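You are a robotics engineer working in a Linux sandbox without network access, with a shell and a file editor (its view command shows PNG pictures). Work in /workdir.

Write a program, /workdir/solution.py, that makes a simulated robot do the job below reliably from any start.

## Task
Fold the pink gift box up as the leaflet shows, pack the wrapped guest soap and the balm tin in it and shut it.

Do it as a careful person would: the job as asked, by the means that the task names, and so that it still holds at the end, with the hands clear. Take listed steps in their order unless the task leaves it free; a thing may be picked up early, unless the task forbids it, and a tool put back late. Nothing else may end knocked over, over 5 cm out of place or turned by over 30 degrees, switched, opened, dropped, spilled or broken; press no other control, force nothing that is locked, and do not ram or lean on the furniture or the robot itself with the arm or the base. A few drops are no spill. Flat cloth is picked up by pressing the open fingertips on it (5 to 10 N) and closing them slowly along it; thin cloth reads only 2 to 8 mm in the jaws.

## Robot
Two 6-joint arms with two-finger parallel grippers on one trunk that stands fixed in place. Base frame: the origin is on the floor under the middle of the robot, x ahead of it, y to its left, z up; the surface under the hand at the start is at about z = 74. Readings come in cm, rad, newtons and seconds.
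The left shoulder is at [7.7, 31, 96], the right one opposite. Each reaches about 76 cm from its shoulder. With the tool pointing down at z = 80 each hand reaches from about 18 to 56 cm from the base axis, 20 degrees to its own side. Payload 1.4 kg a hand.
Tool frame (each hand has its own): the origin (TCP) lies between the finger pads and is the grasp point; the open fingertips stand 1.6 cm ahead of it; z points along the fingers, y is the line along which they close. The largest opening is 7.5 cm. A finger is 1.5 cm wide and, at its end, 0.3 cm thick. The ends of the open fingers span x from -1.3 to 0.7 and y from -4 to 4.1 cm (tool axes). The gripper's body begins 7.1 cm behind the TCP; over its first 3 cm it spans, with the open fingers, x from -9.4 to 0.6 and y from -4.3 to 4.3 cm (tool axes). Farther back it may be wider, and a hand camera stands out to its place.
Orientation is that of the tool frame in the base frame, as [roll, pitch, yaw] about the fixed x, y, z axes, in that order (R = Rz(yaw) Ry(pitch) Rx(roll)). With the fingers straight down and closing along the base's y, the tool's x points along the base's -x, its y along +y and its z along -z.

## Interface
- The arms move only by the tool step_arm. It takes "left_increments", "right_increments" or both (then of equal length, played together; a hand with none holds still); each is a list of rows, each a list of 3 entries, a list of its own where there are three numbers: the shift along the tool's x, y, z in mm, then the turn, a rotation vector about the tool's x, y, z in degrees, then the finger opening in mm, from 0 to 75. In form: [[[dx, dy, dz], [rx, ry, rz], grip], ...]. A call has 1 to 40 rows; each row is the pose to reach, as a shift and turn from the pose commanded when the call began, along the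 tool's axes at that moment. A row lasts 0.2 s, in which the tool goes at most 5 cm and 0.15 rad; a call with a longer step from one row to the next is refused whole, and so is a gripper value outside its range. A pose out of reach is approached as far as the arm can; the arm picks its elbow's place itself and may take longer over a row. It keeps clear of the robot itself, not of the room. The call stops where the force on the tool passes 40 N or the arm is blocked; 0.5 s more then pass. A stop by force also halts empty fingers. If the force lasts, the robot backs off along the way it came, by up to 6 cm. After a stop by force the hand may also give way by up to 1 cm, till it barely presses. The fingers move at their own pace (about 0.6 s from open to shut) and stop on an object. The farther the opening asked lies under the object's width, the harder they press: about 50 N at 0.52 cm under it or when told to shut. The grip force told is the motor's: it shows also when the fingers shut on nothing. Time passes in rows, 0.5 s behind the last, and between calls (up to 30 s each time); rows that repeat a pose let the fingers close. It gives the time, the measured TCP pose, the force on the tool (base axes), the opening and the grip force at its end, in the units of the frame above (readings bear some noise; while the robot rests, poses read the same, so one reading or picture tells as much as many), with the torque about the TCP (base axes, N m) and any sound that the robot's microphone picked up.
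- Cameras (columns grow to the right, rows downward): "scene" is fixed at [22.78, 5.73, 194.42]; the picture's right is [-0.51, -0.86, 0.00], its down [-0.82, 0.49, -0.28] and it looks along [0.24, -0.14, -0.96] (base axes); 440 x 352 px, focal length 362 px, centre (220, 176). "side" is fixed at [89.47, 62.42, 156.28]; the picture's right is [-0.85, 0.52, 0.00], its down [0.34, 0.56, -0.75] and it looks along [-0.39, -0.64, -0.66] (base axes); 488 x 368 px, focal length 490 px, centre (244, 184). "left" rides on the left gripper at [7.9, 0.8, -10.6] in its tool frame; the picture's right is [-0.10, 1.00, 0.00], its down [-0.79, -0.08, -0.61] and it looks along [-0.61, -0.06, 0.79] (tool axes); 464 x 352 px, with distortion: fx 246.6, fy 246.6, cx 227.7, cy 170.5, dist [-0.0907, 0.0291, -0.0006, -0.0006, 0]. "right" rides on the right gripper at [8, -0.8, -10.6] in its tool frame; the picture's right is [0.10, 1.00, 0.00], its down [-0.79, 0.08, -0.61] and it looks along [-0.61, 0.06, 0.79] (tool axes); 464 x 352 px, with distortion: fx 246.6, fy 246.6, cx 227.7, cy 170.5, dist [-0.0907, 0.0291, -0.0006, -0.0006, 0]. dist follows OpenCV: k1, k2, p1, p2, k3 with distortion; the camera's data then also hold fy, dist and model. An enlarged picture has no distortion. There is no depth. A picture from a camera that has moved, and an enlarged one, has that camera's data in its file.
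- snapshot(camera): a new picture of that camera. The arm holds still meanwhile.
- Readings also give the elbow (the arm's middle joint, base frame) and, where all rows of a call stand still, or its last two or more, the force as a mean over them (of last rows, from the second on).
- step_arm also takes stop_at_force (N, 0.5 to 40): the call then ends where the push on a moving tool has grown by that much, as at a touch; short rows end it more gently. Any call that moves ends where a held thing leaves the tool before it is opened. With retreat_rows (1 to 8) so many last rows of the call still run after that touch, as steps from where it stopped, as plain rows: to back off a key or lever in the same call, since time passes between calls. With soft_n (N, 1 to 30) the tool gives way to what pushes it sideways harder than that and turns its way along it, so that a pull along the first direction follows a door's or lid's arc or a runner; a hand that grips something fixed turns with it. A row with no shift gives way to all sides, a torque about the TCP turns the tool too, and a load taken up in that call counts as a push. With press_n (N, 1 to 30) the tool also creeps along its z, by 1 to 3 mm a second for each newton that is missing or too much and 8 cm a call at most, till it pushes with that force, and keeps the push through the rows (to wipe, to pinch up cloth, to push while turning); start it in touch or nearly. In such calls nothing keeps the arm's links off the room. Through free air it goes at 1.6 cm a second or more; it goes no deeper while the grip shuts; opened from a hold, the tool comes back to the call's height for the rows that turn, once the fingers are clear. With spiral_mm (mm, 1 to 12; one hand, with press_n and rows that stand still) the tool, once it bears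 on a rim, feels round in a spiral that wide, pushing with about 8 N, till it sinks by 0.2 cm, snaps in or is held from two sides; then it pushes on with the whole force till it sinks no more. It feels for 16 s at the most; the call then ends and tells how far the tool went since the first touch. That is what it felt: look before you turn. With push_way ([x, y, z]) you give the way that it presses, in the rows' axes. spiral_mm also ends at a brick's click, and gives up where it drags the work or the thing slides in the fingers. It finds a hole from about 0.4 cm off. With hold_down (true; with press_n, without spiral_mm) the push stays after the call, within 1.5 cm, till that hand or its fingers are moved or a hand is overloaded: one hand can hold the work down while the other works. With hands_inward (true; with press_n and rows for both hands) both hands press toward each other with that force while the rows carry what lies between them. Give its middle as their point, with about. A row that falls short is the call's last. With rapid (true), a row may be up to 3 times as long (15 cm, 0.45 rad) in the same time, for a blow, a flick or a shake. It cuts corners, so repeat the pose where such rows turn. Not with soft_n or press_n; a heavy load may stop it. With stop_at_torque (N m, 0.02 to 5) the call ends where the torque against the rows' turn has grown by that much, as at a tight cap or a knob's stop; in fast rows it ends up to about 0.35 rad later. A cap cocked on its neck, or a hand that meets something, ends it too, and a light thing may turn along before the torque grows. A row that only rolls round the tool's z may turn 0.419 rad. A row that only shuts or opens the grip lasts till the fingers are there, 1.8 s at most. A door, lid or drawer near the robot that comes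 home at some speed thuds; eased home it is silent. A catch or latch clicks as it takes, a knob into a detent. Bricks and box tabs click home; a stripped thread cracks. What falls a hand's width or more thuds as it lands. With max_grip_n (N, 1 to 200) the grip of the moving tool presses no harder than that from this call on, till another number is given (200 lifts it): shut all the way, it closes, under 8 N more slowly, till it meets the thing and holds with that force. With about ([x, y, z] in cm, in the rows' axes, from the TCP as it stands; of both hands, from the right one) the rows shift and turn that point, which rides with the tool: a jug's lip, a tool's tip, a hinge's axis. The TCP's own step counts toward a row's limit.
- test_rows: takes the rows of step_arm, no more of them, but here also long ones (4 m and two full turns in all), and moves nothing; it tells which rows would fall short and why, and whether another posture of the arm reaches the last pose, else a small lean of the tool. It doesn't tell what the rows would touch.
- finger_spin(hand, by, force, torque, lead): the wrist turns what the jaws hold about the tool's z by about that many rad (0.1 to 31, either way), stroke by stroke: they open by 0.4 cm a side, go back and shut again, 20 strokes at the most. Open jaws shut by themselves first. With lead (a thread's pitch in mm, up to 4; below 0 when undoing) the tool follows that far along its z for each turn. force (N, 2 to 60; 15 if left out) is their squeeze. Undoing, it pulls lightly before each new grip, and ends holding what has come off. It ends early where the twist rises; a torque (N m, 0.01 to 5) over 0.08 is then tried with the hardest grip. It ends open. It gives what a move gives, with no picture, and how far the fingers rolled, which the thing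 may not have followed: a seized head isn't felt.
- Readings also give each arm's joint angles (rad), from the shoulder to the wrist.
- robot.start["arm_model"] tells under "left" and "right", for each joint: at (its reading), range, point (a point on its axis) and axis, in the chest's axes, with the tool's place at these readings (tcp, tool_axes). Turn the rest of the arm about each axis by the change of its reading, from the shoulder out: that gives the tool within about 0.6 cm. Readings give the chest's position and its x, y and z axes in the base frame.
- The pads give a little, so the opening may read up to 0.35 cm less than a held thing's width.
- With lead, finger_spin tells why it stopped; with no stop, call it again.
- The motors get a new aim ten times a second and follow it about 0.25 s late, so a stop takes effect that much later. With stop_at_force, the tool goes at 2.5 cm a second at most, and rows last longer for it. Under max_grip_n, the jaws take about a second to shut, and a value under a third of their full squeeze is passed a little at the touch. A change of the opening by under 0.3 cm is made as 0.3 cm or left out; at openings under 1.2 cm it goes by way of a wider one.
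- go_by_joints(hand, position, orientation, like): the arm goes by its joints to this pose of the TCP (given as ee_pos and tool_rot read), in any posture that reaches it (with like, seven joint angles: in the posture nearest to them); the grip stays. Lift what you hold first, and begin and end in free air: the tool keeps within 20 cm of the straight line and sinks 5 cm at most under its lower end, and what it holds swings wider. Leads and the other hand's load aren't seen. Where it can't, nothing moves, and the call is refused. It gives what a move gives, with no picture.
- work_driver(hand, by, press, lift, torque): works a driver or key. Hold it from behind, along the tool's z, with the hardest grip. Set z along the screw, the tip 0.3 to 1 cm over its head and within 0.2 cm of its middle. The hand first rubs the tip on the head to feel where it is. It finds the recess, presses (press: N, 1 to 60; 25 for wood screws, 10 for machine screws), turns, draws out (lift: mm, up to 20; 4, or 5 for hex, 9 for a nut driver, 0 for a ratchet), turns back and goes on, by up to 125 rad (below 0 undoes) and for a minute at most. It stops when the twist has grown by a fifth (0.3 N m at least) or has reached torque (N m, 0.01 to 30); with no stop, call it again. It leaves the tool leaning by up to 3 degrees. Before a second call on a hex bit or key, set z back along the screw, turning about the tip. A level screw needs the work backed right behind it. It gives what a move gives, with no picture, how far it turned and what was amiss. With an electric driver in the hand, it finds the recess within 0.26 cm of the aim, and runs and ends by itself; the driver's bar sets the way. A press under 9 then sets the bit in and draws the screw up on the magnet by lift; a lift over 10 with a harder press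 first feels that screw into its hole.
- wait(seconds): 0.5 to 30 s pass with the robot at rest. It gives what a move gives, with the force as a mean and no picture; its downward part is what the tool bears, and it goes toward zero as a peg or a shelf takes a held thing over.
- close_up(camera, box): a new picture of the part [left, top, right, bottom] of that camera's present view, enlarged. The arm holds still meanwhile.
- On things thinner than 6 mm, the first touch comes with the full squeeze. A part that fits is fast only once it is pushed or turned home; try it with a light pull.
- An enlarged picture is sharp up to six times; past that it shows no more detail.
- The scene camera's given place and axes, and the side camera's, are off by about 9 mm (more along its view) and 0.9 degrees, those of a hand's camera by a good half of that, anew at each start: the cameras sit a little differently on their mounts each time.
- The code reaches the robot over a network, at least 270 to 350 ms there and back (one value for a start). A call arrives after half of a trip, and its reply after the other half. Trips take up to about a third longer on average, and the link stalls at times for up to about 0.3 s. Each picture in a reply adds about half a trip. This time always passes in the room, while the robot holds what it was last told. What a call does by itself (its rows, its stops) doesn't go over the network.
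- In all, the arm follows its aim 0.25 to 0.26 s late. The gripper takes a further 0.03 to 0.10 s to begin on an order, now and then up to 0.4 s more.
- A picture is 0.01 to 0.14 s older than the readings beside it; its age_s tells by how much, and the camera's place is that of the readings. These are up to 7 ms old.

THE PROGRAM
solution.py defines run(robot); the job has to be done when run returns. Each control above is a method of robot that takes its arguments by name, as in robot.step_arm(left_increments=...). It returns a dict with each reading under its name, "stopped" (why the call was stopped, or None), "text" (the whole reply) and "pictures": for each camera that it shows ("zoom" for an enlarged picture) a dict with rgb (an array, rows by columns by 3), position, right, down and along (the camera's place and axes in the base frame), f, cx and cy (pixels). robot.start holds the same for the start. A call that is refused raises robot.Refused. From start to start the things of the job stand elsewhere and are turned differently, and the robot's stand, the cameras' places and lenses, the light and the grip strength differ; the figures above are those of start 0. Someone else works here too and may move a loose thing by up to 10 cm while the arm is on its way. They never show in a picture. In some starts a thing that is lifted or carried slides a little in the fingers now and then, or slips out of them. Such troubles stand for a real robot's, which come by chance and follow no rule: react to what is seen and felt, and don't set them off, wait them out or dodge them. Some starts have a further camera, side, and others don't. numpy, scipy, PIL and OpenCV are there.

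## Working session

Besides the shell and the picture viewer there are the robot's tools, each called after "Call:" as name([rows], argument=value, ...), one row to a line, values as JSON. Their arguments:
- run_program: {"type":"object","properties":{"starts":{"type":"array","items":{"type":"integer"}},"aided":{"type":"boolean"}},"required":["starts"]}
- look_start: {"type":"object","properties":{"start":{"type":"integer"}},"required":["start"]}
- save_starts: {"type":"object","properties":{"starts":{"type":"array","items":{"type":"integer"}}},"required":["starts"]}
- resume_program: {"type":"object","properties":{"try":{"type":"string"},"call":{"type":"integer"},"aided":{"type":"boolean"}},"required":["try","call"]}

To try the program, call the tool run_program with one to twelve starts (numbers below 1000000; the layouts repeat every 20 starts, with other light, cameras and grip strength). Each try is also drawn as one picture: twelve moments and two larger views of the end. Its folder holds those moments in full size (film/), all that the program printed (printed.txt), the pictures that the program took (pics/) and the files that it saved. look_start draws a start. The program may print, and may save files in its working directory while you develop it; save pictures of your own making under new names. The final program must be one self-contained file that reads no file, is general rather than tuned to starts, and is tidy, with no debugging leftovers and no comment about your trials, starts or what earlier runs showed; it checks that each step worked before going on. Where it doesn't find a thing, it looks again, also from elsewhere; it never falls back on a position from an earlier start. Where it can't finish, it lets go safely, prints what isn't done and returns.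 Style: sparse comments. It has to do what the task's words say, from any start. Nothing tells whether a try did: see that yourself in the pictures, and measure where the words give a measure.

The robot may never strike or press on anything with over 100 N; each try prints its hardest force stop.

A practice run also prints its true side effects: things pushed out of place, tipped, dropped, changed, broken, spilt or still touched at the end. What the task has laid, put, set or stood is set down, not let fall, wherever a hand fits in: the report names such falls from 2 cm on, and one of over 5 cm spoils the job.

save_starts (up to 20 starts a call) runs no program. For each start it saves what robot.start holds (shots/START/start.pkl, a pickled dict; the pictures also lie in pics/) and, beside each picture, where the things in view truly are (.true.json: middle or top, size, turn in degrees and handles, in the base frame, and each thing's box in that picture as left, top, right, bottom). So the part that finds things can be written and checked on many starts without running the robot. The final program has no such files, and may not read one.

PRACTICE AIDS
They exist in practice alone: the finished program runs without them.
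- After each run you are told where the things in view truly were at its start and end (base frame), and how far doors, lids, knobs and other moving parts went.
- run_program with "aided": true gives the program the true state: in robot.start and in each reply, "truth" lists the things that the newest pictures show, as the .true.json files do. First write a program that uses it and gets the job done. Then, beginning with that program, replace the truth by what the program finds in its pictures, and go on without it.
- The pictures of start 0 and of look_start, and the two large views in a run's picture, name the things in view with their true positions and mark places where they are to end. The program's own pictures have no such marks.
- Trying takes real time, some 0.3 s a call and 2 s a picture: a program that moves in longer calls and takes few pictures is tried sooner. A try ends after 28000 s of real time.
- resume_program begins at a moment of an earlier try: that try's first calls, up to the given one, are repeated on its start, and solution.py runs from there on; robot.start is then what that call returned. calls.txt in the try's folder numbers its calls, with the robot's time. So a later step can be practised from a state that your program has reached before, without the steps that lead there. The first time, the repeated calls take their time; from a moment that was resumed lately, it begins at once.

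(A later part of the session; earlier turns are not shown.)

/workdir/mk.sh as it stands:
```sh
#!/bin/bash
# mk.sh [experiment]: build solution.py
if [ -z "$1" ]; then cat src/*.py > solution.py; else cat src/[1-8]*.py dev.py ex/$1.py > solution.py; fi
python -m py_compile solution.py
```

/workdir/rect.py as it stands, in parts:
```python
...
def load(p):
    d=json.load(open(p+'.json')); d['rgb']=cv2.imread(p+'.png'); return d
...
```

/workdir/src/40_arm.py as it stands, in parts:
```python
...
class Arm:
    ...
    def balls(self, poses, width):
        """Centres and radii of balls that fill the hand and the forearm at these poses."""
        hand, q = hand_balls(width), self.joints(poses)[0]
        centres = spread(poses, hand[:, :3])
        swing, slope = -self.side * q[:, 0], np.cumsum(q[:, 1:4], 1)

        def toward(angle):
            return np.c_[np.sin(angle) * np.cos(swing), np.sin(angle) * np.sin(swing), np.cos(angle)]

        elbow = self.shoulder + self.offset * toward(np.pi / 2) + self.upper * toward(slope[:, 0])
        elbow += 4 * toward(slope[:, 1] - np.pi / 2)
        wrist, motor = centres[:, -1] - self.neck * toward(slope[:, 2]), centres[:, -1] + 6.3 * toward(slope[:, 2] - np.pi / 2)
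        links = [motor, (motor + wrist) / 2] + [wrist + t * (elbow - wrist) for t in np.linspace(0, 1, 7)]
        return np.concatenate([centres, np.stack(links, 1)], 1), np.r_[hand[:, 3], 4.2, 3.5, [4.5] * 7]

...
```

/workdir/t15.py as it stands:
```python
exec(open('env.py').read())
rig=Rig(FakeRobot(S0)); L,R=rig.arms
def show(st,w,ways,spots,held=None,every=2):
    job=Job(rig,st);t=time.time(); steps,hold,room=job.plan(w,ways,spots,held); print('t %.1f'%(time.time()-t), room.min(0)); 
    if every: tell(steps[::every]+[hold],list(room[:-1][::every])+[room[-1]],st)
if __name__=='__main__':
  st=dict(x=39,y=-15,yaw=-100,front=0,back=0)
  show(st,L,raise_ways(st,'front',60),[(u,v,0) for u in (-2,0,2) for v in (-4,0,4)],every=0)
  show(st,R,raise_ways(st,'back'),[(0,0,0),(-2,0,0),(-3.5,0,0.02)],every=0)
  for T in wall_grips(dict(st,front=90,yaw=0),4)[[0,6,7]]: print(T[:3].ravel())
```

```bash
cd /workdir && cat src/55_plan.py src/60_moves.py
```

```text
# ---------------------------------------------------------------- choosing hand poses
# Each kind of room is scored so that 1 is ample and 0 is none.

UP = np.array([0, 0, 1.0])
TURNS = np.array([rz(azimuth) @ ry(-tilt) @ rz(spin - azimuth) @ DOWN
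                  for tilt, n in ((0, 1), (12, 6), (24, 12), (36, 16), (48, 20), (60, 24), (72, 24))
                  for azimuth in np.arange(n) * 360 / n for spin in range(0, 360, 18)])


def any_turn(point):
    poses = np.tile(shift(*point), (len(TURNS), 1, 1))
    poses[:, :3, :3] = TURNS
    return poses


def card_gap(points, state):
    gap = np.full(points.shape[:-1], np.inf)
    for T, (normals, limits) in zip(panel_frames(state), BOUNDS):
        local = (points - T[:3, 3]) @ T[:3, :3]
        beside = np.maximum((local[..., :2] @ normals.T - limits).max(-1), 0)
        gap = np.minimum(gap, np.hypot(beside, local[..., 2]))
    return gap - CARD / 2


def block_gap(points, block):
    return norm(np.maximum(0, np.maximum(block.min(0) - points, points - block.max(0))), axis=-1)


def robot_room(arm, poses, grip, others):
    """The room that each pose leaves to the joints' limits, to the robot's trunk and to other things."""
    centres, radii = arm.balls(poses, grip)
    mirrored = np.concatenate([centres[..., :1], abs(centres[..., 1:2]), centres[..., 2:]], -1)
    trunk = np.minimum(block_gap(mirrored, BEAM), block_gap(mirrored, SHOULDER)) - radii
    things = np.full(len(poses), 2.0)
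    if others is not None:
        sizes = np.ceil(others[:, 3] / 0.5) * 0.5
        distance = np.min([cKDTree(others[sizes == size, :3]).query(centres, distance_upper_bound=size + 10)[0] - size
                           for size in np.unique(sizes)], 0)
        things = np.minimum(((distance - radii).min(1) - 0.5) / 2.5, 2)
    return np.array([arm.joints(poses)[1] / 0.25, (trunk.min(1) - 0.5) / 3, things])


def rooms(arm, poses, grip, states, others=None, spare=0.0, force=0 * UP):
    """As robot_room, and also the room to the card and the table."""
    room = robot_room(arm, arm.told(poses, force, 0 * UP), grip, others)
    if norm(force) > 1:
        room = np.minimum(room, robot_room(arm, poses, grip, others))
        room[0] = np.minimum(room[0], (0.26 - abs(arm.give(arm.joints(poses)[0], force, 0 * UP)).max(1)) / 0.07)
    centres, radii = arm.balls(poses, grip)
    hand = hand_balls(grip)
    behind = np.r_[-hand[:, 2], [20] * (len(radii) - len(hand))]
    gap = np.min([centres[..., 2] - TABLE] + [card_gap(centres, state) for state in states], 0) - radii
    card = (gap + 0.3) / (np.clip(0.15 * behind, 0.2, 1.5) + spare)
    return np.r_[room, [card[:, (behind > 1.2) | (spare > 0)].min(1)]]


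def strain(room):
    return np.exp(-3 * np.clip(room, -3, 1.3)).sum(0)


class Way:
    """A stage of a motion: the poses that would do, the box's states meanwhile, the opening and the pushes."""

    def __init__(self, poses, states, grip=0.0, pushes=(), turn=28.0, extra=0.0):
        self.poses, self.states, self.grip, self.pushes, self.turn = np.array(poses), states, grip, pushes, turn
        self.force = sum((force for force, _ in pushes), 0 * UP)
        self.extra = extra + 0.01 * norm(np.cross(self.poses[:, :3, 2], self.force), axis=1)

    def step(self, T):
        step = Step(T, self.grip)
        for force, point in self.pushes:
            step = step.push(force, T[:3, 3] if point is None else point)
        return step


def choose(arm, ways, others=None):
    """The steps through the ways that leave the most room, and the least room of each kind at each of them."""
    stages = []
    for way in ways:
        room = arm.joints(way.poses)[1]
        keep = (room > 0.03) | (len(room) < 100) | (room == room.max())
        poses, room = way.poses[keep], rooms(arm, way.poses[keep], way.grip, way.states, others, force=way.force)
        total, link = strain(room) + way.extra[keep], None
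        if stages:
            before, _, so_far, _ = stages[-1]
            trace = before[:, :3, :3].reshape(-1, 9) @ poses[:, :3, :3].reshape(-1, 9).T
            angle = np.degrees(np.arccos(np.clip((trace - 1) / 2, -1, 1)))
            sums = so_far[:, None] + 0.003 * angle + 0.1 * np.maximum(angle - way.turn, 0) ** 2
            total, link = total + sums.min(0), sums.argmin(0)
        stages.append((poses, room, total, link))
    i, steps, report = np.argmin(total), [], []
    for way, (poses, room, _, link) in zip(ways[::-1], stages[::-1]):
        steps.insert(0, way.step(poses[i]))
        report.insert(0, room[:, i])
        i = None if link is None else link[i]
    return steps, np.array(report)


def swept(arm, steps):
    """The balls of an arm at all these steps, thinned out."""
    balls = []
    for step in steps:
        centres, radii = arm.balls(np.array([step.pose, arm.told(step.pose, step.force, step.torque)]), step.grip)
        balls += [np.c_[c, radii] for c in centres]
    balls = np.concatenate(balls)
    return balls[np.unique(np.round(balls / (1.5, 1.5, 1.5, 0.7)), axis=0, return_index=True)[1]]


def crossings(paths, grip, state):
    """Whether the fingers pass through the card anywhere along each of these rows of poses."""
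    balls = hand_balls(grip)
    points, crossed = spread(paths, balls[balls[:, 2] > -6, :3]), np.zeros(len(paths), bool)
    for T, (normals, limits) in zip(panel_frames(state), BOUNDS):
        local = (points - T[:3, 3]) @ T[:3, :3]
        a, b = local[:, :-1], local[:, 1:]
        at = np.nonzero(a[..., 2] * b[..., 2] < 0)
        met = a[at] + (b[at] - a[at]) * (a[at][:, 2] / (a[at][:, 2] - b[at][:, 2]))[:, None]
        crossed[at[0][(met[:, :2] @ normals.T - limits).max(1) < 0.4]] = True
    return crossed


def way_out(arm, T, grip, state, others):
    """Poses that lead from T into open air on two straight lines, with the most room."""
    if rooms(arm, T[None], grip, [state], others, 4.0)[2:].min() > 1:
        return [T]
    moves = np.r_[BALL[BALL[:, 2] >= 0], [-T[:3, 2]], 0.6 * BALL[BALL[:, 2] >= 0] - T[:3, 2]]
    moves /= norm(moves, axis=1)[:, None]
    best = [(0.0, [T])]
    for length in 3, 6.5:
        paths = np.array([[shift(*t * length * move) @ way[-1] for t in (0, 0.3, 0.6, 1)] for _, way in best for move in moves])
        room = rooms(arm, paths[:, 1:].reshape(-1, 4, 4), grip, [state], others, length / 4)
        cost = (strain(room) + 5 * (room[0] < 0.2)).reshape(-1, 3) @ (1, 1, 2) + 20 * crossings(paths, grip, state)
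        cost += np.repeat([cost for cost, _ in best], len(moves)) - 0.03 * np.tile(moves @ (UP - T[:3, 2]), len(best))
        best = [(cost[i], best[i // len(moves)][1] + [paths[i, -1]]) for i in np.argsort(cost)[:3]]
    return best[0][1]


def route(arm, start, goal, grip, state, others):
    """Poses that lead through the air from one step to another."""
    leave, arrive = (way_out(arm, step.pose, step.grip, state, others) for step in (start, goal))
    qa, qb = arm.joints(leave[-1])[0], arm.joints(arrive[-1])[0]
    t = np.linspace(0, 1, 17)[1:-1, None]
    random, bends, best = np.random.default_rng(0), np.zeros((1, 2, 6)), None
    for scatter in (0.5, 0.4, 0.25, 0.15, 0.1):
        qs = qa + t * (qb - qa) + bends[:, :1] * np.sin(np.pi * t) + bends[:, 1:] * np.sin(2 * np.pi * t)
        poses = arm.chain(np.clip(qs, arm.range[:, 0] + 0.15, arm.range[:, 1] - 0.15).reshape(-1, 6))[0] @ TIP
        room = rooms(arm, poses, grip, [state], others, 1.5)
        room, poses = room.reshape(4, len(bends), -1), poses.reshape(len(bends), -1, 4, 4)
        room[0] *= 3
        room[3, crossings(poses, grip, state), 0] = -0.5
        i = np.argmin(strain(room).sum(1) + 0.2 * (bends ** 2).sum((1, 2)))
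        best, least = poses[i], room[1:, i].min()
        if least > 0.75:
            break
        bends = bends[i] + scatter * random.normal(size=(40, 2, 6)) * (np.arange(40) > 0)[:, None, None] * [[1], [0.4]]
    if least < 0.2:
        raise Trouble('no free way was found for the %s arm' % arm.name)
    return leave, list(best), arrive[::-1]


# ---------------------------------------------------------------- the moves that fold a crease

MOMENT = {'front': 29, 'back': 29, 'lid': 26, 'tuck': 25, 'ear': 11, 'wing': 17, 'outer': 20, 'top': 18, 'inner': 18}


def moment(name):
    """The moment in N cm that keeps a crease folding."""
    return MOMENT[name.split()[-1].rstrip('LR')]


def rest_after(angle):
    """Where a crease comes to rest that has been folded this far."""
    return np.interp(angle, (15, 26, 45, 110, 126, 142, 153, 180), (0, 6, 18, 53, 63, 79, 92, 120))


def on_panel(state, name, u, v):
    """Axes on a panel's outer face, with z pointing through the card."""
    return panel_frames(state)[NAMES.index(name)] @ shift(u, v, -CARD / 2)


def poke(state, name, uv, force=0.0, off=0.0, down=0.0):
    """A way that puts the shut fingertips on a panel's outer face, or so far off it; down bends the push downward."""
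    T = on_panel(state, name, *uv)
    point, push = apply(T, (0, 0, -0.3 - off)), T[:3, 2] - down * UP
    return Way(any_turn(point), [state], 0, [(force * push / (push @ T[:3, 2]), point)])


def reloading(now, angle):
    """The share of the full moment that it takes to bring a crease from its rest to this angle."""
    return min(1, 0.1 + (angle - now) / (15 + 0.75 * abs(now)))


def push_ways(state, name, spots, angles, sway=0.0):
    """Pushes a standing flap through the given angles and lets it come back; the finger slides between two spots."""
    _, pivot, axis, _ = PANELS[name]
    now, top = state.get(name, 0), angles[-1]
    rest = rest_after(top)

    def way(angle, load=0.0, off=0.0):
        u, v = (np.interp(angle, (0, 75), values) for values in zip(*spots))
        lever = abs(axis[0] * (v - pivot[1]) - axis[1] * (u - pivot[0]))
        folds = {**state, name: angle, 'lid': state.get('lid', 0) + sway * load * cos(angle)}
        return poke(folds, name, (u, v), load * moment(name) / lever, off)

    ways = [way(now, off=1.2), way(now)] + [way(a, reloading(now, a)) for a in angles if a > now + 5]
    return ways + [way(rest + t * (top - rest), t) for t in (0.6, 0.25, 0)] + [way(rest, off=1.5)]


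def ear_ways(state, name):
    j, k = -1 if 'front' in name else 1, 1 if name[-1] == 'L' else -1
    return push_ways(state, name, [(8.4 * j, 12.3 * k), (7.5 * j, 12.3 * k)], (0, 25, 50, 75, 100, 120, 140, 160))


def wing_ways(state, k):
    return push_ways(state, 'wing' + SIDES[k], [(17.8, 12.1 * k)] * 2, (25, 50, 75, 100, 120, 140, 158, 174), 5)


def wall_ways(state, name):
    """Pushes a raised wall over, presses it nearly flat on the floor and lets it come back."""
    now, back = state[name], name == 'back'

    def way(angle, torque=0.0, off=0.0):
        lever = np.interp(angle, (100, 130), (6.3, 7.2) if back else (4.8, 5.9))
        return poke({**state, name: angle}, name, (5.65 + lever, 0) if back else (-5.65 - lever, 3), torque / lever, off,
                    np.interp(angle, (125, 141), (0, 0.8)))

    over = [way(now, off=1.2), way(now)]
    over += [way(a, 0.9 * reloading(now, a) * moment(name)) for a in (60, 75, 90, 105, 118, 130) if a > now + 5]
    flat = [way(150, 100), way(156, 140), way(158, 165), way(150, 70)] if back else [way(148, 80), way(150, 100), way(146, 55)]
    return over + [way(141, 55)], flat + [way(138, 20), way(120, 9), way(100, 2), way(88), way(88, off=1.5)]


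EDGES = {'front': ('front', (-12.45, 3.0), 180, 6.8, {}),
         'back': ('tuck', (29.4, 0), 0, 23.75, {'lid': 11, 'tuck': 4}),
         'outerL': ('innerL', (0, 23), 90, 14.2, {'topL': 7, 'innerL': 6}),
         'outerR': ('innerR', (0, -23), -90, 14.2, {'topR': 7, 'innerR': 6})}


def raise_ways(state, name, top=100.0):
    """Gets a finger under the edge of a flap that lies on the table, lifts the flap and lets it come back."""
    panel, uv, outward, lever, give = EDGES[name]
    weight = moment(name) / lever
    level = (on_panel({**state, name: 0}, panel, *uv) @ pose(rz(outward)))[:3, :3]

    def way(angle, out, tilts, inward=0.0, up=0.0, leans=(0,), rise=0.0):
        load, grip = max(0, up / weight), np.interp(angle, (20, 45), (7.2, 3.2))
        folds = {**state, name: angle, **{key: state.get(key, 0) + load * a for key, a in give.items()}}
        E = on_panel(folds, panel, *uv) @ pose(rz(outward))
        point = apply(E, (out, 0, 0.05)) + rise * UP
        turns = [(flip, lean, tilt) for flip in (-1, 1) for lean in leans for tilt in np.atleast_1d(tilts)]
        poses = [pose(level @ rx(lean) @ ry(tilt) @ rz(90 * flip) @ DOWN, point) @ shift(y=flip * grip / 2)
                 for flip, lean, tilt in turns]
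        return Way(poses, [folds if angle > 10 else {**folds, name: -5}], grip,
                   [(E[:3, :3] @ (-inward, 0, up), point)], 20, [0.001 * (abs(lean) - tilt) for _, lean, tilt in turns])

    free, some, steep = range(-40, 41, 10), (-10, 0, 10), (55,) if name == 'front' else (46, 54)
    grab, slant = 3.0 + 0.85 * weight, 4.0
    seat = [way(0, 1.5, slant), way(0, 1.5, slant, 0, -2.5), way(0, 1, slant, 2, -2.5), way(0, -0.3, slant, grab, -2.5)]
    ways = [way(0, 1.5, slant, rise=2)]
    if state.get(name, 0) < 4:
        ways += seat + [way(0, -0.4, 22, grab, -2), way(0, -0.4, 40, grab, -2), way(0, -0.2, 40, 0, -1),
                        way(0, 1.5, 36, rise=0.4), way(0, 1.5, 20, rise=0.4)]
    ways += seat + [way(0, -0.4, tilts, grab, -2, some) for tilts in (22, 38, steep)]
    ways += [way(4, -1.2, steep, grab + 0.4 * weight, weight / 2, some)]
    rest = rest_after(top)
    for a in np.arange(20, top + 1, 20):
        ways.append(way(a, -1.8, (38, 46, 54), 0.7 * weight * max(0, 1.3 - a / 60), weight, free))
    ways += [way((top + rest) / 2, -1.8, (38, 46, 54), 0, weight / 2, free),
             way(rest - 3, -1.8, (30, 38, 46, 54), leans=free), way(rest - 3, 1.5, (30, 38, 46, 54), leans=free)]
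    ways[-1].states = ways[-2].states = [{**state, name: rest}]
    return ways


def hold_way(states, spots, force):
    """Presses the box down at one of the spots."""
    poses = np.concatenate([any_turn(apply(box_axes(states[0]), spot)) for spot in spots])
    return Way(poses, states, 0, [(-force * UP, None)])


def floor_spots(us, vs):
    return cuboid(us, vs, (CARD,))


def drag_ways(states, uv):
    """Slides the flat blank through these places with a fingertip pressed on it."""
    points = [apply(box_axes(state), (*uv, CARD)) for state in states]
    upright = TURNS[:, 2, 2] < -cos(40)

    def way(i, rise=0.0, force=0 * UP):
        poses = any_turn(points[i] + rise * UP)[upright]
        digging = np.maximum(0, poses[:, :2, 2] @ force[:2])
        return Way(poses, [states[i]], 0, [(force, None)], 12, digging + 0.2 * poses[:, 2, 2])

    ways = [way(0, 2), way(0), way(0, 0, -4 * UP)]
    ways += [way(i, 0, 2.2 * d / (norm(d) + 0.1) - 4 * UP) for i, d in enumerate(np.diff(points, axis=0), 1)]
    return ways + [way(-1), way(-1, 3)]


def wall_grips(state, v, depth=2.0):
    """Hand poses that pinch the front wall from above."""
    T = on_panel(state, 'front', -12.45 + depth, v) @ shift(z=CARD / 2)
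    return np.array([T @ pose(ry(90) @ rz(90) @ ry(lean) @ rz(spin)) for lean in range(-45, 46, 15) for spin in (0, 180)])


def pinch_way(states, vs, force):
    """Holds the box down by its front wall and keeps that upright."""
    poses = np.concatenate([wall_grips({**states[0], 'front': 92}, v, 2.5) for v in vs])
    return Way(poses, [{**state, 'front': 0, 'front earL': 0, 'front earR': 0} for state in states], 0, [(-force * UP, None)])


def upright_ways(state, k):
    """Stands the back wall up by a push on the wing."""
    now = state['back']
    angles = [(now, 1.5), *((a, 0) for a in np.linspace(now, 99, 4)), (93, 0), (87, 0), (87, 1.5)]
    return [poke({**state, 'back': a}, 'wing' + SIDES[k], (18.0, 10.0 * k), 0, off) for a, off in angles]


def roll_ways(state, k):
    """Rolls a raised side over its ears: one finger turns the inner wall down, the other backs the outer wall."""
    outer, top, inner = (name + SIDES[k] for name in ('outer', 'top', 'inner'))
    B = box_axes(state) @ pose(rz(90 * k))
    level, crease = B[:3, :3], apply(B, (8.82, 0, 0))

    def way(wall, fold, tilt, load=0.0, off=0.0):
        folds = {**state, outer: wall, top: min(90, 0.8 * fold), inner: fold - min(90, 0.8 * fold)}
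        T = on_panel(folds, inner, -0.8, k * np.interp(fold, (0, 90), (19.6, 20.6)))
        point, force = apply(T, (0, 0, -off)), load * T[:3, 2]
        grip = min(7.0, (9.0 - apply(inv(B), point)[0]) / cos(tilt)) if fold > 30 else np.interp(wall, (45, 90), (1, 6.5))
        backing = max(0, 26 + np.cross(point - crease, force) @ level[:, 1]) / 6.5 * (fold > 60 and load > 0)
        poses = [pose(level @ ry(tilt) @ rx(lean) @ rz(90 * flip) @ DOWN, point) @ shift(y=-flip * grip / 2)
                 for flip in (-1, 1) for lean in k * np.arange(-40, 1, 8)]
        return Way(poses, [folds if fold < 30 else {**state, outer: 0}], grip,
                   [(force, point), (-backing * level[:, 0], crease + 6.5 * UP)], 25 if fold > 0 or off == 0 else 180)

    now = state[outer]
    ways = [way(now, 0, 62, 0, 1.8), way(now, 0, 62), way((now + 90) / 2, 3, 62, 1), way(90, 10, 62, 2.5)]
    ways += [way(90, fold, tilt, 4.2) for fold, tilt in ((45, 55), (70, 40), (95, 25), (115, 12), (135, 4), (150, 0), (162, 0))]
    return ways + [astride(state, k, 2.7, 8)]


def astride(state, k, height, turn=28):
    """Puts the fingers to either side of a rolled wall."""
    B = box_axes(state) @ pose(rz(90 * k), (-0.8, 8.5 * k, height))
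    poses = [B @ pose(rx(lean) @ rz(90 * flip) @ DOWN) for flip in (-1, 1) for lean in k * np.arange(-40, 1, 8)]
    return Way(poses, [{**state, **{name + SIDES[k]: 90 for name in ('outer', 'top', 'inner')}}], 1.6, turn=turn)


def strip_way(state, k):
    """Presses on the top of a rolled wall."""
    B = box_axes(state)
    poses = any_turn(apply(B, (-0.5, 8.3 * k, 7.25)))
    return Way(poses, [state], 0, [(-30 * UP, None)], extra=0.3 * (1 - abs(poses[:, :3, 0] @ B[:3, 1])))
```

```bash
cd /workdir && cat src/70_job.py dev.py ex/e28.py env.py t22.py; ls ex
```

```text
def paced(poses, grips):
    """Steps at an even pace along a row of poses."""
    time = np.cumsum([0] + [row_count(A, B, 3.5, 7) + 1e-6 for A, B in zip(poses, poses[1:])])
    marks = np.interp(np.linspace(0, time[-1], int(time[-1]) + 2)[1:], time, np.arange(len(time))) - 1e-9
    return [Step(blend(poses[int(m)], poses[int(m) + 1], m % 1), grips[int(m) + 1]) for m in marks]


class Job:
    def __init__(self, rig, state):
        self.rig, self.state, self.holds = rig, state, {}
        self.left, self.right = rig.arms

    def in_the_way(self, arm):
        other = self.rig.other(arm)
        return swept(other, [other.step])

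    def go(self, arm, goal):
        """Takes a hand through the air to a step."""
        for margin in 0.5, 1.5, 2.5:
            grip, others = min(arm.step.grip, goal.grip), self.in_the_way(arm) + (0, 0, 0, margin)
            leave, across, arrive = route(arm, arm.step, goal, grip, self.state, others)
            rows = paced(leave + across + arrive[:1], [arm.step.grip] * len(leave) + [grip] * (len(across) - 1) + [goal.grip] * 2)
            if self.rig.play({arm: rows + rows[-1:] * 2}, free=True) and self.settle(arm, arrive[1:], goal):
                return
        raise Trouble('the %s arm could not get where it was sent' % arm.name)

    def settle(self, arm, poses, goal):
        for _ in range(3):
            if not poses and norm((arm.now() - goal.pose)[:3, 3]) < 0.3:
                break
            if not self.rig.move({arm: [Step(T, goal.grip) for T in poses or [goal.pose]]}, free=True):
                return False
            self.log('settle', arm.now() - goal.pose)
            poses = []
        return True

    def rest(self, *arms):
        for arm in arms:
            goal = self.rig.rest_pose(arm)
            if norm(goal.pose - arm.step.pose) > 1:
                self.go(arm, goal)

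    def between(self, goal, count):
        way = {key: goal[key] - self.state[key] for key in goal}
        return [{**self.state, **{key: self.state[key] + t * d for key, d in way.items()}} for t in np.linspace(0, 1, count)]

    def drag(self, goal):
        """Slides the blank toward the goal with a fingertip of each hand."""
        states = self.between(goal, 3 + int(abs(goal['yaw'] - self.state['yaw']) / 15))
        spots = np.array([(0, 19), (0, -19), (0, 12), (0, -12), (0, 0), (-9, 11), (-9, -11), (-9, 0),
                          (9, 11), (9, -11), (9, 0), (18, 4), (18, -4), (26, 0)])
        spots = spots[spots[:, 0] <= (0 if self.state.get('back', 0) > 5 else 30)]
        tracks = np.array([apply(box_axes(state), np.c_[spots, np.zeros(len(spots))]) for state in states])
        awkward = [np.maximum(0, norm(tracks - arm.shoulder, axis=-1).max(0) - 60) + np.maximum(0, 27 - tracks[..., 0].min(0))
                   for arm in self.rig.arms]
        apart = tracks[:, :, None] - tracks[:, None]
        score = (2 * np.minimum(norm(apart[0], axis=-1), 26) + np.minimum(apart[..., 1].min(0), 16)
                 - 3 * (awkward[0][:, None] + awkward[1]))
        best = (-np.inf, None)
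        for pair in np.argsort(-score, axis=None)[:4]:
            paths, others, least = {}, None, np.inf
            for arm, i in zip(self.rig.arms, np.unravel_index(pair, score.shape)):
                paths[arm], room = choose(arm, drag_ways(states, spots[i]), others)
                others, least = swept(arm, paths[arm][::2]), min(least, room.min())
            best = max(best, (least, paths), key=lambda option: option[0])
            self.log('drag', spots[list(np.unravel_index(pair, score.shape))], least)
            if least > 0.7:
                break
        self.gather({arm: path[0] for arm, path in best[1].items()})
        self.rig.move(best[1], pace=1.0)

    def gather(self, goals):
        """Takes the hands to their steps, one after the other."""
        first, second = goals
        if robot_room(first, goals[first].pose[None], goals[first].grip, self.in_the_way(first))[2] < 1:
            self.rest(second)
        for arm in first, second:
            self.go(arm, goals[arm])

    def carry(self, goal):
        """Slides the box toward the goal by its front wall, as far as one grip will do."""
        states = self.between({**goal, 'front': 90}, 3 + int(abs(goal['yaw'] - self.state['yaw']) / 15))
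        poses = np.array([np.concatenate([wall_grips(state, v) for v in (-4, 0, 4)]) for state in states])
        options = []
        for arm in self.rig.arms:
            room = np.array([rooms(arm, p, 2.5, [state]) for p, state in zip(poses, states)])
            room = np.minimum.accumulate(np.minimum(room, rooms(arm, poses[0] @ shift(z=-4), 2.5, states[:1])))
            worth = np.arange(len(states))[:, None] / len(states) - 3 * strain(room.transpose(1, 0, 2))
            n, i = np.unravel_index(np.argmax(worth[1:]), worth[1:].shape)
            options.append((worth[n + 1, i], arm, poses[:n + 2, i]))
        _, arm, poses = max(options, key=lambda option: option[0])
        self.rest(self.rig.other(arm))
        self.go(arm, Step(poses[0] @ shift(z=-4), 2.5))
        self.rig.move({arm: [Step(poses[0], 2.5)]}, pace=1.0)
        self.rig.move({arm: [Step(poses[0], 0)]}, hold=4)
        self.rig.move({arm: [Step(T) for T in poses]}, pace=1.2, turn=4, hold=2)
        self.rig.move({arm: [Step(poses[-1], 2.5)]}, hold=3)
        self.rig.move({arm: [Step(poses[-1] @ shift(z=-4))]})

    def plan(self, worker, ways, spots, held=None, force=17.0):
        """The worker's steps and the step of the other hand, which holds the box down during the first so many."""
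        holder = self.rig.other(worker)
        steps, room = choose(worker, ways)
        states = list({tuple(round(way.states[0].get(name, 0) / 25) for name in NAMES): way.states[0]
                       for way in sorted(ways[:held], key=lambda way: sum(way.states[0].values()))}.values())
        hold = hold_way(states, spots, force) if np.ndim(spots) == 2 else pinch_way(states, spots, force)
        (hold,), hold_room = choose(holder, [hold], swept(worker, steps[:held]))
        return steps, hold, np.r_[room, hold_room]

    def begin(self, worker, ways, spots, held=None, force=17.0):
        """Plans a piece of work, brings both hands to it and holds the box down; returns the worker's steps."""
        holder = self.rig.other(worker)
        steps, hold, room = self.plan(worker, ways, spots, held, force)
        self.log('plan', room)
        if np.ndim(spots) == 2:
            path = [Step(shift(z=2.5) @ hold.pose, 0), Step(hold.pose), hold]
            self.leave = path[1::-1]
        else:
            T = on_panel(self.state, 'front', 0, 0) @ inv(on_panel({**self.state, 'front': 92}, 'front', 0, 0)) @ hold.pose
            path = [Step(T @ shift(z=-4), 2.5), Step(T), *[Step(T, 0)] * 4, Step(hold.pose), hold]
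            self.leave = [Step(hold.pose), *[Step(hold.pose, 2)] * 3, Step(hold.pose @ shift(z=-4))]
        self.gather({holder: path[0], worker: steps[0]})
        self.rig.move({holder: path[1:]}, pace=0.8)
        self.holds = {holder: hold}
        return steps[1:]

    def follow(self, worker, steps, pace=0.8, feel=False):
        """Plays the worker's steps; with feel, its push grows where the hand lags and shrinks where it leads."""
        scale = 1.0
        for i, step in enumerate(steps):
            step = Step(step.pose, step.grip, scale * step.force, scale * step.torque)
            level = step.force * (1, 1, 0)
            brace = -level * max(0, 1 - 4 / (norm(level) + 1e-6))
            paths = {holder: [hold.push(brace, hold.pose[:3, 3])] for holder, hold in self.holds.items()}
            if not self.rig.move({worker: [step], **paths}, pace=pace, hold=0):
                self.back_off()
                raise Trouble('a move was cut short')
            self.log('step', worker, i, step)
            if feel and norm(step.force) > 1:
                way = step.force / norm(step.force)
                lead = (worker.told(step.pose, step.force, step.torque) - worker.told(step.pose, 0 * UP, 0 * UP))[:3, 3]
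                lag = (step.pose - worker.now())[:3, 3] @ way
                scale = np.clip(scale + 0.5 * lag / max(lead @ way, 1.5), 0.6, 1.4)

    def let_go(self):
        for holder in self.holds:
            self.rig.move({holder: self.leave})
        self.holds = {}

    def work(self, worker, ways, spots, pace=0.8, feel=False):
        self.follow(worker, self.begin(worker, ways, spots), pace, feel)
        self.let_go()

    def crease_wall(self, worker, name, spots):
        """Presses a raised wall nearly flat, so that it stays upright."""
        over, flat = wall_ways(self.state, name)
        steps = self.begin(worker, over + flat, spots, len(over), 13)
        self.follow(worker, steps[:-len(flat)], feel=True)
        self.let_go()
        self.state = over[-1].states[0]
        self.rest(self.rig.other(worker))
        self.follow(worker, steps[-len(flat):])

    def roll_side(self, worker, k, first):
        """Rolls a raised side over its ears and eases its tabs into the slots; the first side needs the walls stood up."""
        upright = {**self.state, 'front': 90, 'back': 90}
        before = upright_ways({**self.state, 'front': 90}, k) if first else []
        steps = self.begin(worker, before + roll_ways(upright, k), -k * np.array([2, 4, 6]), force=14)
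        if before:
            self.follow(worker, steps[:len(before) - 1], 0.6)
            self.state = upright
            self.go(worker, steps[len(before) - 1])
        self.follow(worker, steps[len(before):], 0.6)
        self.ease_tabs(worker, steps[-1].pose)
        self.let_go()

    def ease_tabs(self, worker, T):
        """Pinches a rolled wall shut and slackens the pinch, so that the tabs can drop."""
        for slack in 0.06, 0.1, 0.16:
            self.rig.play({worker: [Step(T, 0)] * 5})
            self.log('ease', worker)
            self.rig.play({worker: [Step(T, worker.width + slack, -2 * UP)] * 7})
            self.log('ease', worker)
        self.rig.move({worker: [*[Step(T, 2.8)] * 3, Step(shift(z=6.5) @ T)]})

    def lock_side(self, worker, k):
        """Presses a rolled wall down; True if its tabs clicked home."""
        (press,), _ = choose(worker, [strip_way(self.state, k)], self.in_the_way(worker))
        self.go(worker, Step(shift(z=1.5) @ press.pose, 0))
        self.rig.heard = ''
        for share in 0.2, 0.65, 0.9, 1.1:
            self.rig.move({worker: [Step(press.pose), Step(press.pose, 0, share * press.force)][share > 0.2:]}, pace=0.7)
            self.log('ease', worker)
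            if self.rig.heard.count('click') > 1:
                break
        self.rig.move({worker: [Step(press.pose), Step(shift(z=3) @ press.pose)]})
        return 'click' in self.rig.heard

    def back_off(self):
        """Takes both hands clear after a motion was cut short."""
        paths, self.holds = {}, {}
        for arm in self.rig.arms:
            arm.forget_aim()
            paths[arm] = [Step(T) for T in way_out(arm, arm.step.pose, arm.step.grip, self.state, self.in_the_way(arm))]
        self.rig.move(paths, hold=3)
        for arm in self.rig.arms:
            arm.forget_aim()
# ---- development harness (not part of the final program)
import pickle, os, sys, time
np.set_printoptions(precision=2, suppress=True, linewidth=170)
class Spy:
    def __init__(s, robot):
        s._r = robot; s.start = robot.start; s.Refused = robot.Refused; s.n = 0; s.T = {}; s.log = []; s.clock = 0; s.seen(robot.start)
    def seen(s, r):
        for t in r.get('truth', []) or []: s.T[t['name'].replace('pink gift box', 'box').strip()] = dict(t, n=s.n)
        s.clock = r.get('clock', s.clock)
    def __getattr__(s, name):
        def f(**kw):
            r = getattr(s._r, name)(**kw); s.n += 1; s.seen(r); s.last = r
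            if name in ('step_arm', 'wait'):
                for l in r['text'].split('\n'):
                    if l.strip() and not l.startswith(('clock', 'left_', 'right_', 'chest', 'right joints', 'left joints')) and 'so far' not in l: print(f' [{s.n}]>>', l.replace('out of reach, approached as far as the arm can','OOR').replace('; the commanded pose is now the measured one','')[:110])
            return r
        return f
    def angles(s):
        short = lambda k: k[4:].replace('left ', 'L').replace('right ', 'R').replace(' wall', '').replace('wall ', '').replace('front ear', 'fe').replace('back ear', 'be').replace('lid ', '').replace(' flap', '')
        return ' '.join(f"{short(k)}={t['now']:.0f}" + ('?' if t['n'] < s.n - 1 else '') for k, t in s.T.items() if 'now' in t and abs(t['now']) > .7)
    def truth(s):
        b = s.T['box']; st = dict(x=b['centre'][0], y=b['centre'][1], yaw=wrap(b['yaw'] + 90))
        for k, t in s.T.items():
            if 'now' in t:
                w = k[4:].split(); side = {'left': 'L', 'right': 'R'}.get(w[0], '')
                if side: w = w[1:]
                nm = ' '.join(w[:2]) if 'ear' in w else 'top' if 'top' in w else 'wing' if 'wing' in w else 'tuck' if 'tuck' in w else w[0]
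                if nm + side in PANELS: st[nm + side] = t['now']
        F = panel_frames(dict(st, x=0, y=0, yaw=0)); A = [0j]; B = [complex(*b['centre'][:2])]
        for k, i, c in (('lid', 'lid', (17.92, 0)), ('left inner wall', 'innerL', (0, 19.66)), ('right inner wall', 'innerR', (0, -19.66)), ('left outer wall', 'outerL', (0, 12.24)), ('right outer wall', 'outerR', (0, -12.24)), ('front wall', 'front', (-9.05, 0)), ('back wall', 'back', (9.05, 0))):
            t = s.T.get('box ' + k)
            if t and t['n'] == b['n'] and i in ('outerL', 'outerR', 'front', 'back'): A.append(complex(*apply(F[NAMES.index(i)], (*c, 0))[:2])); B.append(complex(*t['centre'][:2]))
        if len(A) > 2:
            A = np.array(A); B = np.array(B); r = np.sum((B - B.mean()) * np.conj(A - A.mean())); st['yaw'] += np.clip(wrap(np.degrees(np.angle(r)) - st['yaw']), -.5, .5)
        return st
    def box(s):
        st = s.truth(); T = s.T['gauge']['T'] @ box_axes(st)
        return dict(st, x=T[0, 3], y=T[1, 3], yaw=np.degrees(np.arctan2(T[1, 0], T[0, 0])))
    def set_gauge(s, box): s.T['gauge'] = dict(T=box_axes(box) @ inv(box_axes(s.truth())))
def freeze(o):
    d = dict(o.__dict__); d.pop('robot', None); d.pop('rig', None); return d
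def checkpoint(name, rig, **extra):
    arms = [dict(freeze(a), step=a.step.__dict__) for a in rig.arms]
    d = {k: v for k, v in freeze(rig).items() if k not in ('left', 'right', 'arms')}
    pickle.dump(dict(arms=arms, rig=d, extra=extra, n=rig.robot.n, T=rig.robot.T), open(f'ck_{name}.pkl', 'wb'))
    print(f'## checkpoint {name} call {rig.robot.n} t={rig.robot.clock:.0f}')
def restore(path, robot):
    c = pickle.load(open(path, 'rb')); rig = Rig.__new__(Rig); rig.__dict__.update(c['rig']); rig.robot = robot
    arms = []
    for d in c['arms']:
        a = Arm.__new__(Arm); a.__dict__.update(d); a.step = Step(**a.step); a.skews = np.cross(np.eye(3), a.axes[:, None]); arms.append(a)
    rig.left, rig.right = rig.arms = tuple(arms); robot.n = c['n']; robot.T = {**c['T'], **robot.T}
    return rig, c['extra']
def tipin(arm, state): return (inv(box_axes(state)) @ arm.now())[:3, 3]
def fmt(st): return ' '.join(f'{k}={v:.1f}' if k in ('x', 'y', 'yaw') else f'{k}={v:.0f}' for k, v in st.items() if abs(v) > .7)
def tell(steps, room, state=None, every=1):
    B = inv(box_axes(state)) if state else np.eye(4)
    for s, r in list(zip(steps, room))[::every]:
        T = B @ s.pose; z = T[:3, 2]; tilt = np.degrees(np.arccos(-z[2])); az = np.degrees(np.arctan2(z[1], z[0]))
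        S = (rz(az) @ ry(-tilt) @ DOWN).T @ T[:3, :3]
        print('  p%5.1f%6.1f%5.1f az%5.0f tilt%3.0f spin%5.0f' % (*T[:3, 3], az, tilt, np.degrees(np.arctan2(S[1, 0], S[0, 0]))), np.minimum(r, 2).round(1))
class FakeRobot:
    def __init__(s, st): s.start = st

class Dev(Job):
    watch = ()
    def log(s, what, *a):
        if what == 'drag': print('drag%.1f' % a[1], end=' ')
        elif what == 'settle':
            if s.loud: print('<%.1f %.1f %.1f>' % tuple(a[0][:3, 3]), end='')
        elif what == 'ease': print('{' + '/'.join('%.0f' % s.rig.robot.truth().get(k, 0) for k in s.watch[:3]) + ' w%.2f z%.1f}' % (a[0].width, tipin(a[0], s.state)[2]), end='')
        elif what == 'angle': print('[%.0f r%.1f]' % a, end=' ')
        elif what == 'plan': print('room', a[0][:-1].min(0).round(1), 'hold', a[0][-1].round(1)); s.line = ''
        else:
            arm, i, step = a; t = s.rig.robot.truth(); B = inv(box_axes(s.state)); e = (B @ arm.now() - B @ step.pose)[:3, 3]
            print('/'.join('%.0f' % t.get(k, 0) if abs(t.get(k, 0)) > 6 else '%.1f' % t.get(k, 0) for k in s.watch) + ('(%.1f,%.1f,%.1f)' % tuple(e) if norm(e) > s.quiet else ''), end=' ')
    quiet = .7; loud = False
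    def see(s, tag=''):
        old = s.state; s.state = s.rig.robot.box(); print('\n=>', tag, ' '.join(f'{k}={v:.1f}' if k in ('x', 'y', 'yaw') else f'{k}={v:.0f}' for k, v in s.state.items() if abs(v - old.get(k, 0)) > (.3 if k in 'xy' else 1.5)))
    def bring(s, how, **goal):
        for _ in range(4):
            if max(abs(goal[k] - s.state[k]) / w for k, w in (('x', 2), ('y', 2), ('yaw', 7))) < 1: break
            how(goal); s.see()
    def ck(s, name): checkpoint(name, s.rig)
def resume(robot, path):
    robot = Spy(robot); rig, ex = restore(glob.glob('/workdir/runs/' + path)[-1], robot); return robot, rig, Dev(rig, robot.box())
import glob
def run(robot):
    robot,rig,job=resume(robot,'061_start4/ck_s7.pkl'); L,R=rig.arms; job.quiet=1.3
    for k,w in ((1,L),(-1,R)):
        job.watch=('wing'+SIDES[k],'lid')
        job.work(w,wing_ways(job.state,k),k*np.array([-5,-2.5,0]),feel=True); job.see()
    job.ck('w'); job.rest(L,R); rig.look_down(np.array([39,-20,80.]),36); job.ck('w2')
import glob,pickle,json,time,re,os,sys
for f in sorted(glob.glob('/workdir/src/[1-8]*.py')): exec(open(f).read())
exec(open('/workdir/dbg.py').read()); exec(open('/workdir/dev.py').read())
S0=pickle.load(open('/workdir/shots/0/start.pkl','rb'))
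exec(open('t15.py').read().split("if __name__")[0])
st={'x':40.2,'y':-21,'yaw':1.7,'back':89,'front':91,'lid':3,'tuck':1}
for S in 'LR': st.update({n+S:90 for n in ('outer','top','inner','front ear','back ear')})
job=Job(rig,st); steps,hold,room=job.plan(L,wing_ways(st,1),floor_spots((-2,0),(-4,-1))); tell([hold],room[-1:],st)
c,r=R.balls(hold.pose[None],0); print(np.c_[apply(inv(box_axes(st)),c[0]),r,card_gap(c[0],st)-r][-9:].round(1)); print(R.joints(hold.pose)[0])
e1.py
e10.py
e11.py
e12.py
e13.py
e14.py
e15.py
e16.py
e17.py
e18.py
e19.py
e2.py
e20.py
e21.py
e22.py
e23.py
e24.py
e25.py
e26.py
e27.py
e28.py
e3.py
e4.py
e5.py
e6.py
e7.py
e8.py
e9.py
```

```bash
cd /workdir && sed -i 's/self.offset \* toward(np.pi \/ 2)/self.offset * toward(0 * swing + np.pi \/ 2)/' src/40_arm.py && python t22.py 2>&1 | tail -15 && ./mk.sh e28 && cat t15.py
```

```text
  p -0.0  -4.0  0.3 az   28 tilt 24 spin  -60 [1.5 2.  0.9 0.4]
[[ -0.8  -2.2  20.3   4.2   1.7]
 [ -5.1  -3.   22.5   3.5   6.6]
 [ -9.4  -3.7  24.6   4.5   9.8]
 [-10.9  -3.9  28.4   4.5  12. ]
 [-12.4  -4.2  32.2   4.5  14.7]
 [-13.9  -4.5  36.    4.5  17.9]
 [-15.4  -4.7  39.9   4.5  21.3]
 [-17.   -5.   43.7   4.5  25. ]
 [-18.5  -5.2  47.5   4.5  28.7]]
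[ 0.2   0.4   2.43 -0.1   1.44 -1.35]
exec(open('env.py').read())
rig=Rig(FakeRobot(S0)); L,R=rig.arms
def show(st,w,ways,spots,held=None,every=2):
    job=Job(rig,st);t=time.time(); steps,hold,room=job.plan(w,ways,spots,held); print('t %.1f'%(time.time()-t), room.min(0)); 
    if every: tell(steps[::every]+[hold],list(room[:-1][::every])+[room[-1]],st)
if __name__=='__main__':
  st=dict(x=39,y=-15,yaw=-100,front=0,back=0)
  show(st,L,raise_ways(st,'front',60),[(u,v,0) for u in (-2,0,2) for v in (-4,0,4)],every=0)
  show(st,R,raise_ways(st,'back'),[(0,0,0),(-2,0,0),(-3.5,0,0.02)],every=0)
  for T in wall_grips(dict(st,front=90,yaw=0),4)[[0,6,7]]: print(T[:3].ravel())
```

Call:
resume_program(try="061_start4", call=425, aided=true)

```text
start 4: the program ran to its end; ended at 1119 s after 47 calls; force stops 0; side effects: none; picture: runs/063_start4/film.png
truly, at the start (base frame, cm): pink gift box middle [32.2, -17.3, 74.1], turned -93.0 degrees; wrapped guest soap middle [43.8, 26.1, 75.4], turned -95.0 degrees; pink gift box inside top [32.6, -17.4, 74.3], turned -93.0 degrees; balm tin middle [43.0, 16.8, 75.3], turned -95.0 degrees; pink gift box back wall middle [41.2, -17.8, 74.1], turned to -0.0 degrees (shut 90.0, open 0.0); pink gift box left inner wall middle [33.1, 2.3, 74.1], turned to 0.0 degrees (shut 90.0, open 0.0); pink gift box left wall top middle [32.9, -1.4, 74.1], turned to 0.0 degrees (shut 90.0, open 0.0); pink gift box left back ear middle [41.6, -6.8, 74.1], turned to 0.0 degrees (shut 90.0, open 0.0); pink gift box left outer wall middle [32.7, -5.1, 74.1], turned to -0.0 degrees (shut 90.0, open 0.0); pink gift box front wall middle [23.1, -16.9, 74.1], turned to -0.0 degrees (shut 90.0, open 0.0); pink gift box right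 back ear middle [40.5, -28.8, 74.1], turned to 0.0 degrees (shut 90.0, open 0.0); pink gift box right outer wall middle [31.6, -29.6, 74.1], turned to -0.0 degrees (shut 90.0, open 0.0); pink gift box lid middle [50.1, -18.2, 74.1], turned to -0.0 degrees (shut 90.0, open 0.0); pink gift box left front ear middle [23.8, -5.9, 74.1], turned to -0.0 degrees (shut 90.0, open 0.0); pink gift box left lid wing middle [50.6, -8.0, 74.1], turned to 0.0 degrees (shut 90.0, open 0.0); bamboo tray middle [43.4, 22.0, 74.6], turned -95.0 degrees
truly, at the end (base frame, cm): pink gift box middle [40.1, -21.0, 74.1], turned -90.0 degrees; wrapped guest soap middle [43.8, 26.1, 75.4], turned -95.0 degrees; pink gift box inside top [40.5, -21.0, 74.3], turned -90.0 degrees; balm tin middle [43.0, 16.8, 75.3], turned -95.0 degrees; pink gift box right lid wing middle [43.2, -29.0, 86.4], turned to 83.4 degrees (shut 90.0, open 0.0); pink gift box right wall top middle [40.1, -29.6, 81.0], turned to 82.9 degrees (shut 90.0, open 0.0); pink gift box right front ear middle [37.0, -29.5, 77.4], turned to 89.5 degrees (shut 90.0, open 0.0); pink gift box right outer wall middle [40.1, -29.9, 77.6], turned to 89.6 degrees (shut 90.0, open 0.0); pink gift box right inner wall middle [40.1, -29.2, 77.7], turned to 96.4 degrees (shut 90.0, open 0.0); pink gift box right back ear middle [43.3, -29.6, 77.4], turned to 89.5 degrees (shut 90.0, open 0.0); pink gift box tuck flap middle [45.4, -21.0, 95.0], turned to 0.7 degrees (shut 90.0, open 0.0); pink gift box lid middle [45.7, -21.0, 86.4], turned to 2.2 degrees (shut 90.0, open 0.0); pink gift box front wall middle [34.5, -21.0, 77.5], turned to 90.8 degrees (shut 90.0, open 0.0); bamboo tray middle [43.4, 22.0, 74.6], turned -95.0 degrees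; pink gift box back wall middle [45.8, -21.0, 77.6], turned to 89.3 degrees (shut 90.0, open 0.0); pink gift box left lid wing middle [43.2, -13.2, 86.4], turned to 87.6 degrees (shut 90.0, open 0.0)
truly, parts that move: pink gift box back wall turns from 90 (shut) to 0 (open) degrees: -0 at the start, -0 to 91.1 on the way, 89.3 at the end; pink gift box left inner wall turns from 90 (shut) to 0 (open) degrees: 0 at the start, 0 to 90.2 on the way, 90.2 at the end; pink gift box left wall top turns from 90 (shut) to 0 (open) degrees: 0 at the start, 0 to 89.3 on the way, 89.2 at the end; pink gift box left back ear turns from 90 (shut) to 0 (open) degrees: 0 at the start, 0 to 89.5 on the way, 89.5 at the end; pink gift box left outer wall turns from 90 (shut) to 0 (open) degrees: -0 at the start, -0 to 89.6 on the way, 89.6 at the end; pink gift box front wall turns from 90 (shut) to 0 (open) degrees: -0 at the start, -0 to 91.1 on the way, 90.8 at the end; pink gift box right back ear turns from 90 (shut) to 0 (open) degrees: 0 at the start, 0 to 89.5 on the way, 89.5 at the end; pink gift box right outer wall turns from 90 (shut) to 0 (open) degrees: -0 at the start, -0 to 89.6 on the way, 89.6 at the end
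room [1.2 3.5 2.  1.6] hold [1.6 4.3 1.3 0.8]
2.9/3.1 37/3.1(-1.2,-0.5,-0.8) 50/3.1 63/8 96/3.7 119/1.4 136/-0.9 151/-1.9 168/-2.3 146/-0.2 121/1.3 108/1.3 93/1.5 
=>  back=91 wingL=93
room [1.1 2.3 2.  0.7] hold [2.  3.9 1.8 0.1]
10/2.5 50/2.5 61/2.5 80/2.5 100/4.3 116/1.4 133/0.6 144/-1.8 160/-3.2 143/0.0 124/1.6 112/2.2 98/2.2 
=>  y=-20.8 wingL=88 wingR=96
## checkpoint w call 469 t=1108
## checkpoint w2 call 472 t=1118
```

```bash
cd /workdir && ls runs/063_start4/pics | tail -5; ls runs/063_start4/film | tail -5; cat mont.py
```

```text
544_zoom.json
544_zoom.png
07_1118s.png
08_1118s.png
09_1118s.png
10_1119s.png
11_1119s.png
import sys,glob,cv2,numpy as np,os
def mont(files,out='v/a.png',cols=4,w=440):
    ims=[]
    for f in files:
        im=cv2.imread(f); h=int(w*0.78)
        k=min(w/im.shape[1],h/im.shape[0]); im=cv2.resize(im,None,fx=k,fy=k,interpolation=cv2.INTER_CUBIC if k>1 else cv2.INTER_AREA)
        t=np.zeros((h,w,3),np.uint8); t[:im.shape[0],:im.shape[1]]=im[:h,:w]
        cv2.putText(t,os.path.basename(f)[:-4],(3,14),0,.5,(0,255,255),1); ims.append(t)
    while len(ims)%cols: ims.append(ims[0]*0)
    cv2.imwrite(out,np.vstack([np.hstack(ims[i:i+cols]) for i in range(0,len(ims),cols)]))
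if __name__=='__main__':
    run=sys.argv[1]
    run=sorted(glob.glob('runs/*'))[-1] if run=='-' else sorted(glob.glob(f'runs/{run}*'))[-1]
    fs=[f for f in sorted(glob.glob(run+'/pics/*.png')) if not os.path.basename(f).startswith('000')]
    sel=sys.argv[2] if len(sys.argv)>2 else ':'
    fs=eval(f'fs[{sel}]') if ':' in sel else [fs[int(i)] for i in sel.split(',')]
    mont(fs,cols=int(sys.argv[3]) if len(sys.argv)>3 else 4,w=int(sys.argv[4]) if len(sys.argv)>4 else 400); print(run,len(fs))
```

View /workdir/runs/063_start4/pics/544_zoom.png

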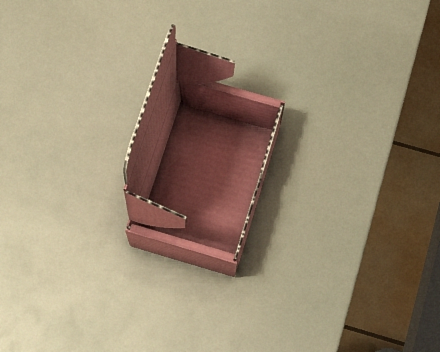

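```bash
cd /workdir
ls runs/063_start4/pics | head -20; ls runs/063_start4/pics | wc -l; cat runs/063_start4/calls.txt | tail -8; python - <<'EOF'
import pickle
S=pickle.load(open('/workdir/shots/4/start.pkl','rb')); print(S.keys()); print(S['text'][:1500])
EOF
```

```text
544_zoom.json
544_zoom.png
2
465 1100.7 s step_arm
466 1102.2 s step_arm
467 1103.4 s step_arm
468 1104.7 s step_arm
469 1108.3 s step_arm
470 1114.1 s step_arm
471 1118.4 s step_arm
472 1118.8 s close_up
dict_keys(['stopped', 'text', 'clock', 'left_ee_pos', 'left_tool_rot', 'left_wrist_force', 'left_wrist_torque', 'left_width', 'left_gripper_force', 'left_joint angles', 'left_elbow', 'right_ee_pos', 'right_tool_rot', 'right_wrist_force', 'right_wrist_torque', 'right_width', 'right_gripper_force', 'right_joint angles', 'right_elbow', 'chest position', 'chest axes', 'pictures', 'arm_model'])
clock: 0.0
left_ee_pos: [32.03, 9.27, 95.31]
left_tool_rot: [-3.133, 0.002, 3.136]
left_wrist_force: [-0.8, 0.4, -0.1]
left_wrist_torque: [-0.02, -0.02, -0.01]
left_width: 7.5
left_gripper_force: 0.0
left_joint angles: [0.595, 0.368, 0.0, 1.496, 1.274, 1.564, 0.592]
left_elbow: [15.5, 23.61, 120.62]
right_ee_pos: [35.89, -16.2, 95.25]
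right_tool_rot: [3.136, -0.005, -3.141]
right_wrist_force: [0.5, 0.0, 0.2]
right_wrist_torque: [0.01, -0.06, -0.04]
right_width: 7.5
right_gripper_force: 0.1
right_joint angles: [0.38, 0.382, 0.0, 1.477, 1.285, 1.564, 0.38]
right_elbow: [17.01, -25.6, 120.5]
chest position: [0.0, -0.01, 96.0]
chest axes: [[1.0, -0.0004, 0.0], [0.0004, 1.0, 0.0], [0.0, 0.0, 1.0]]
```

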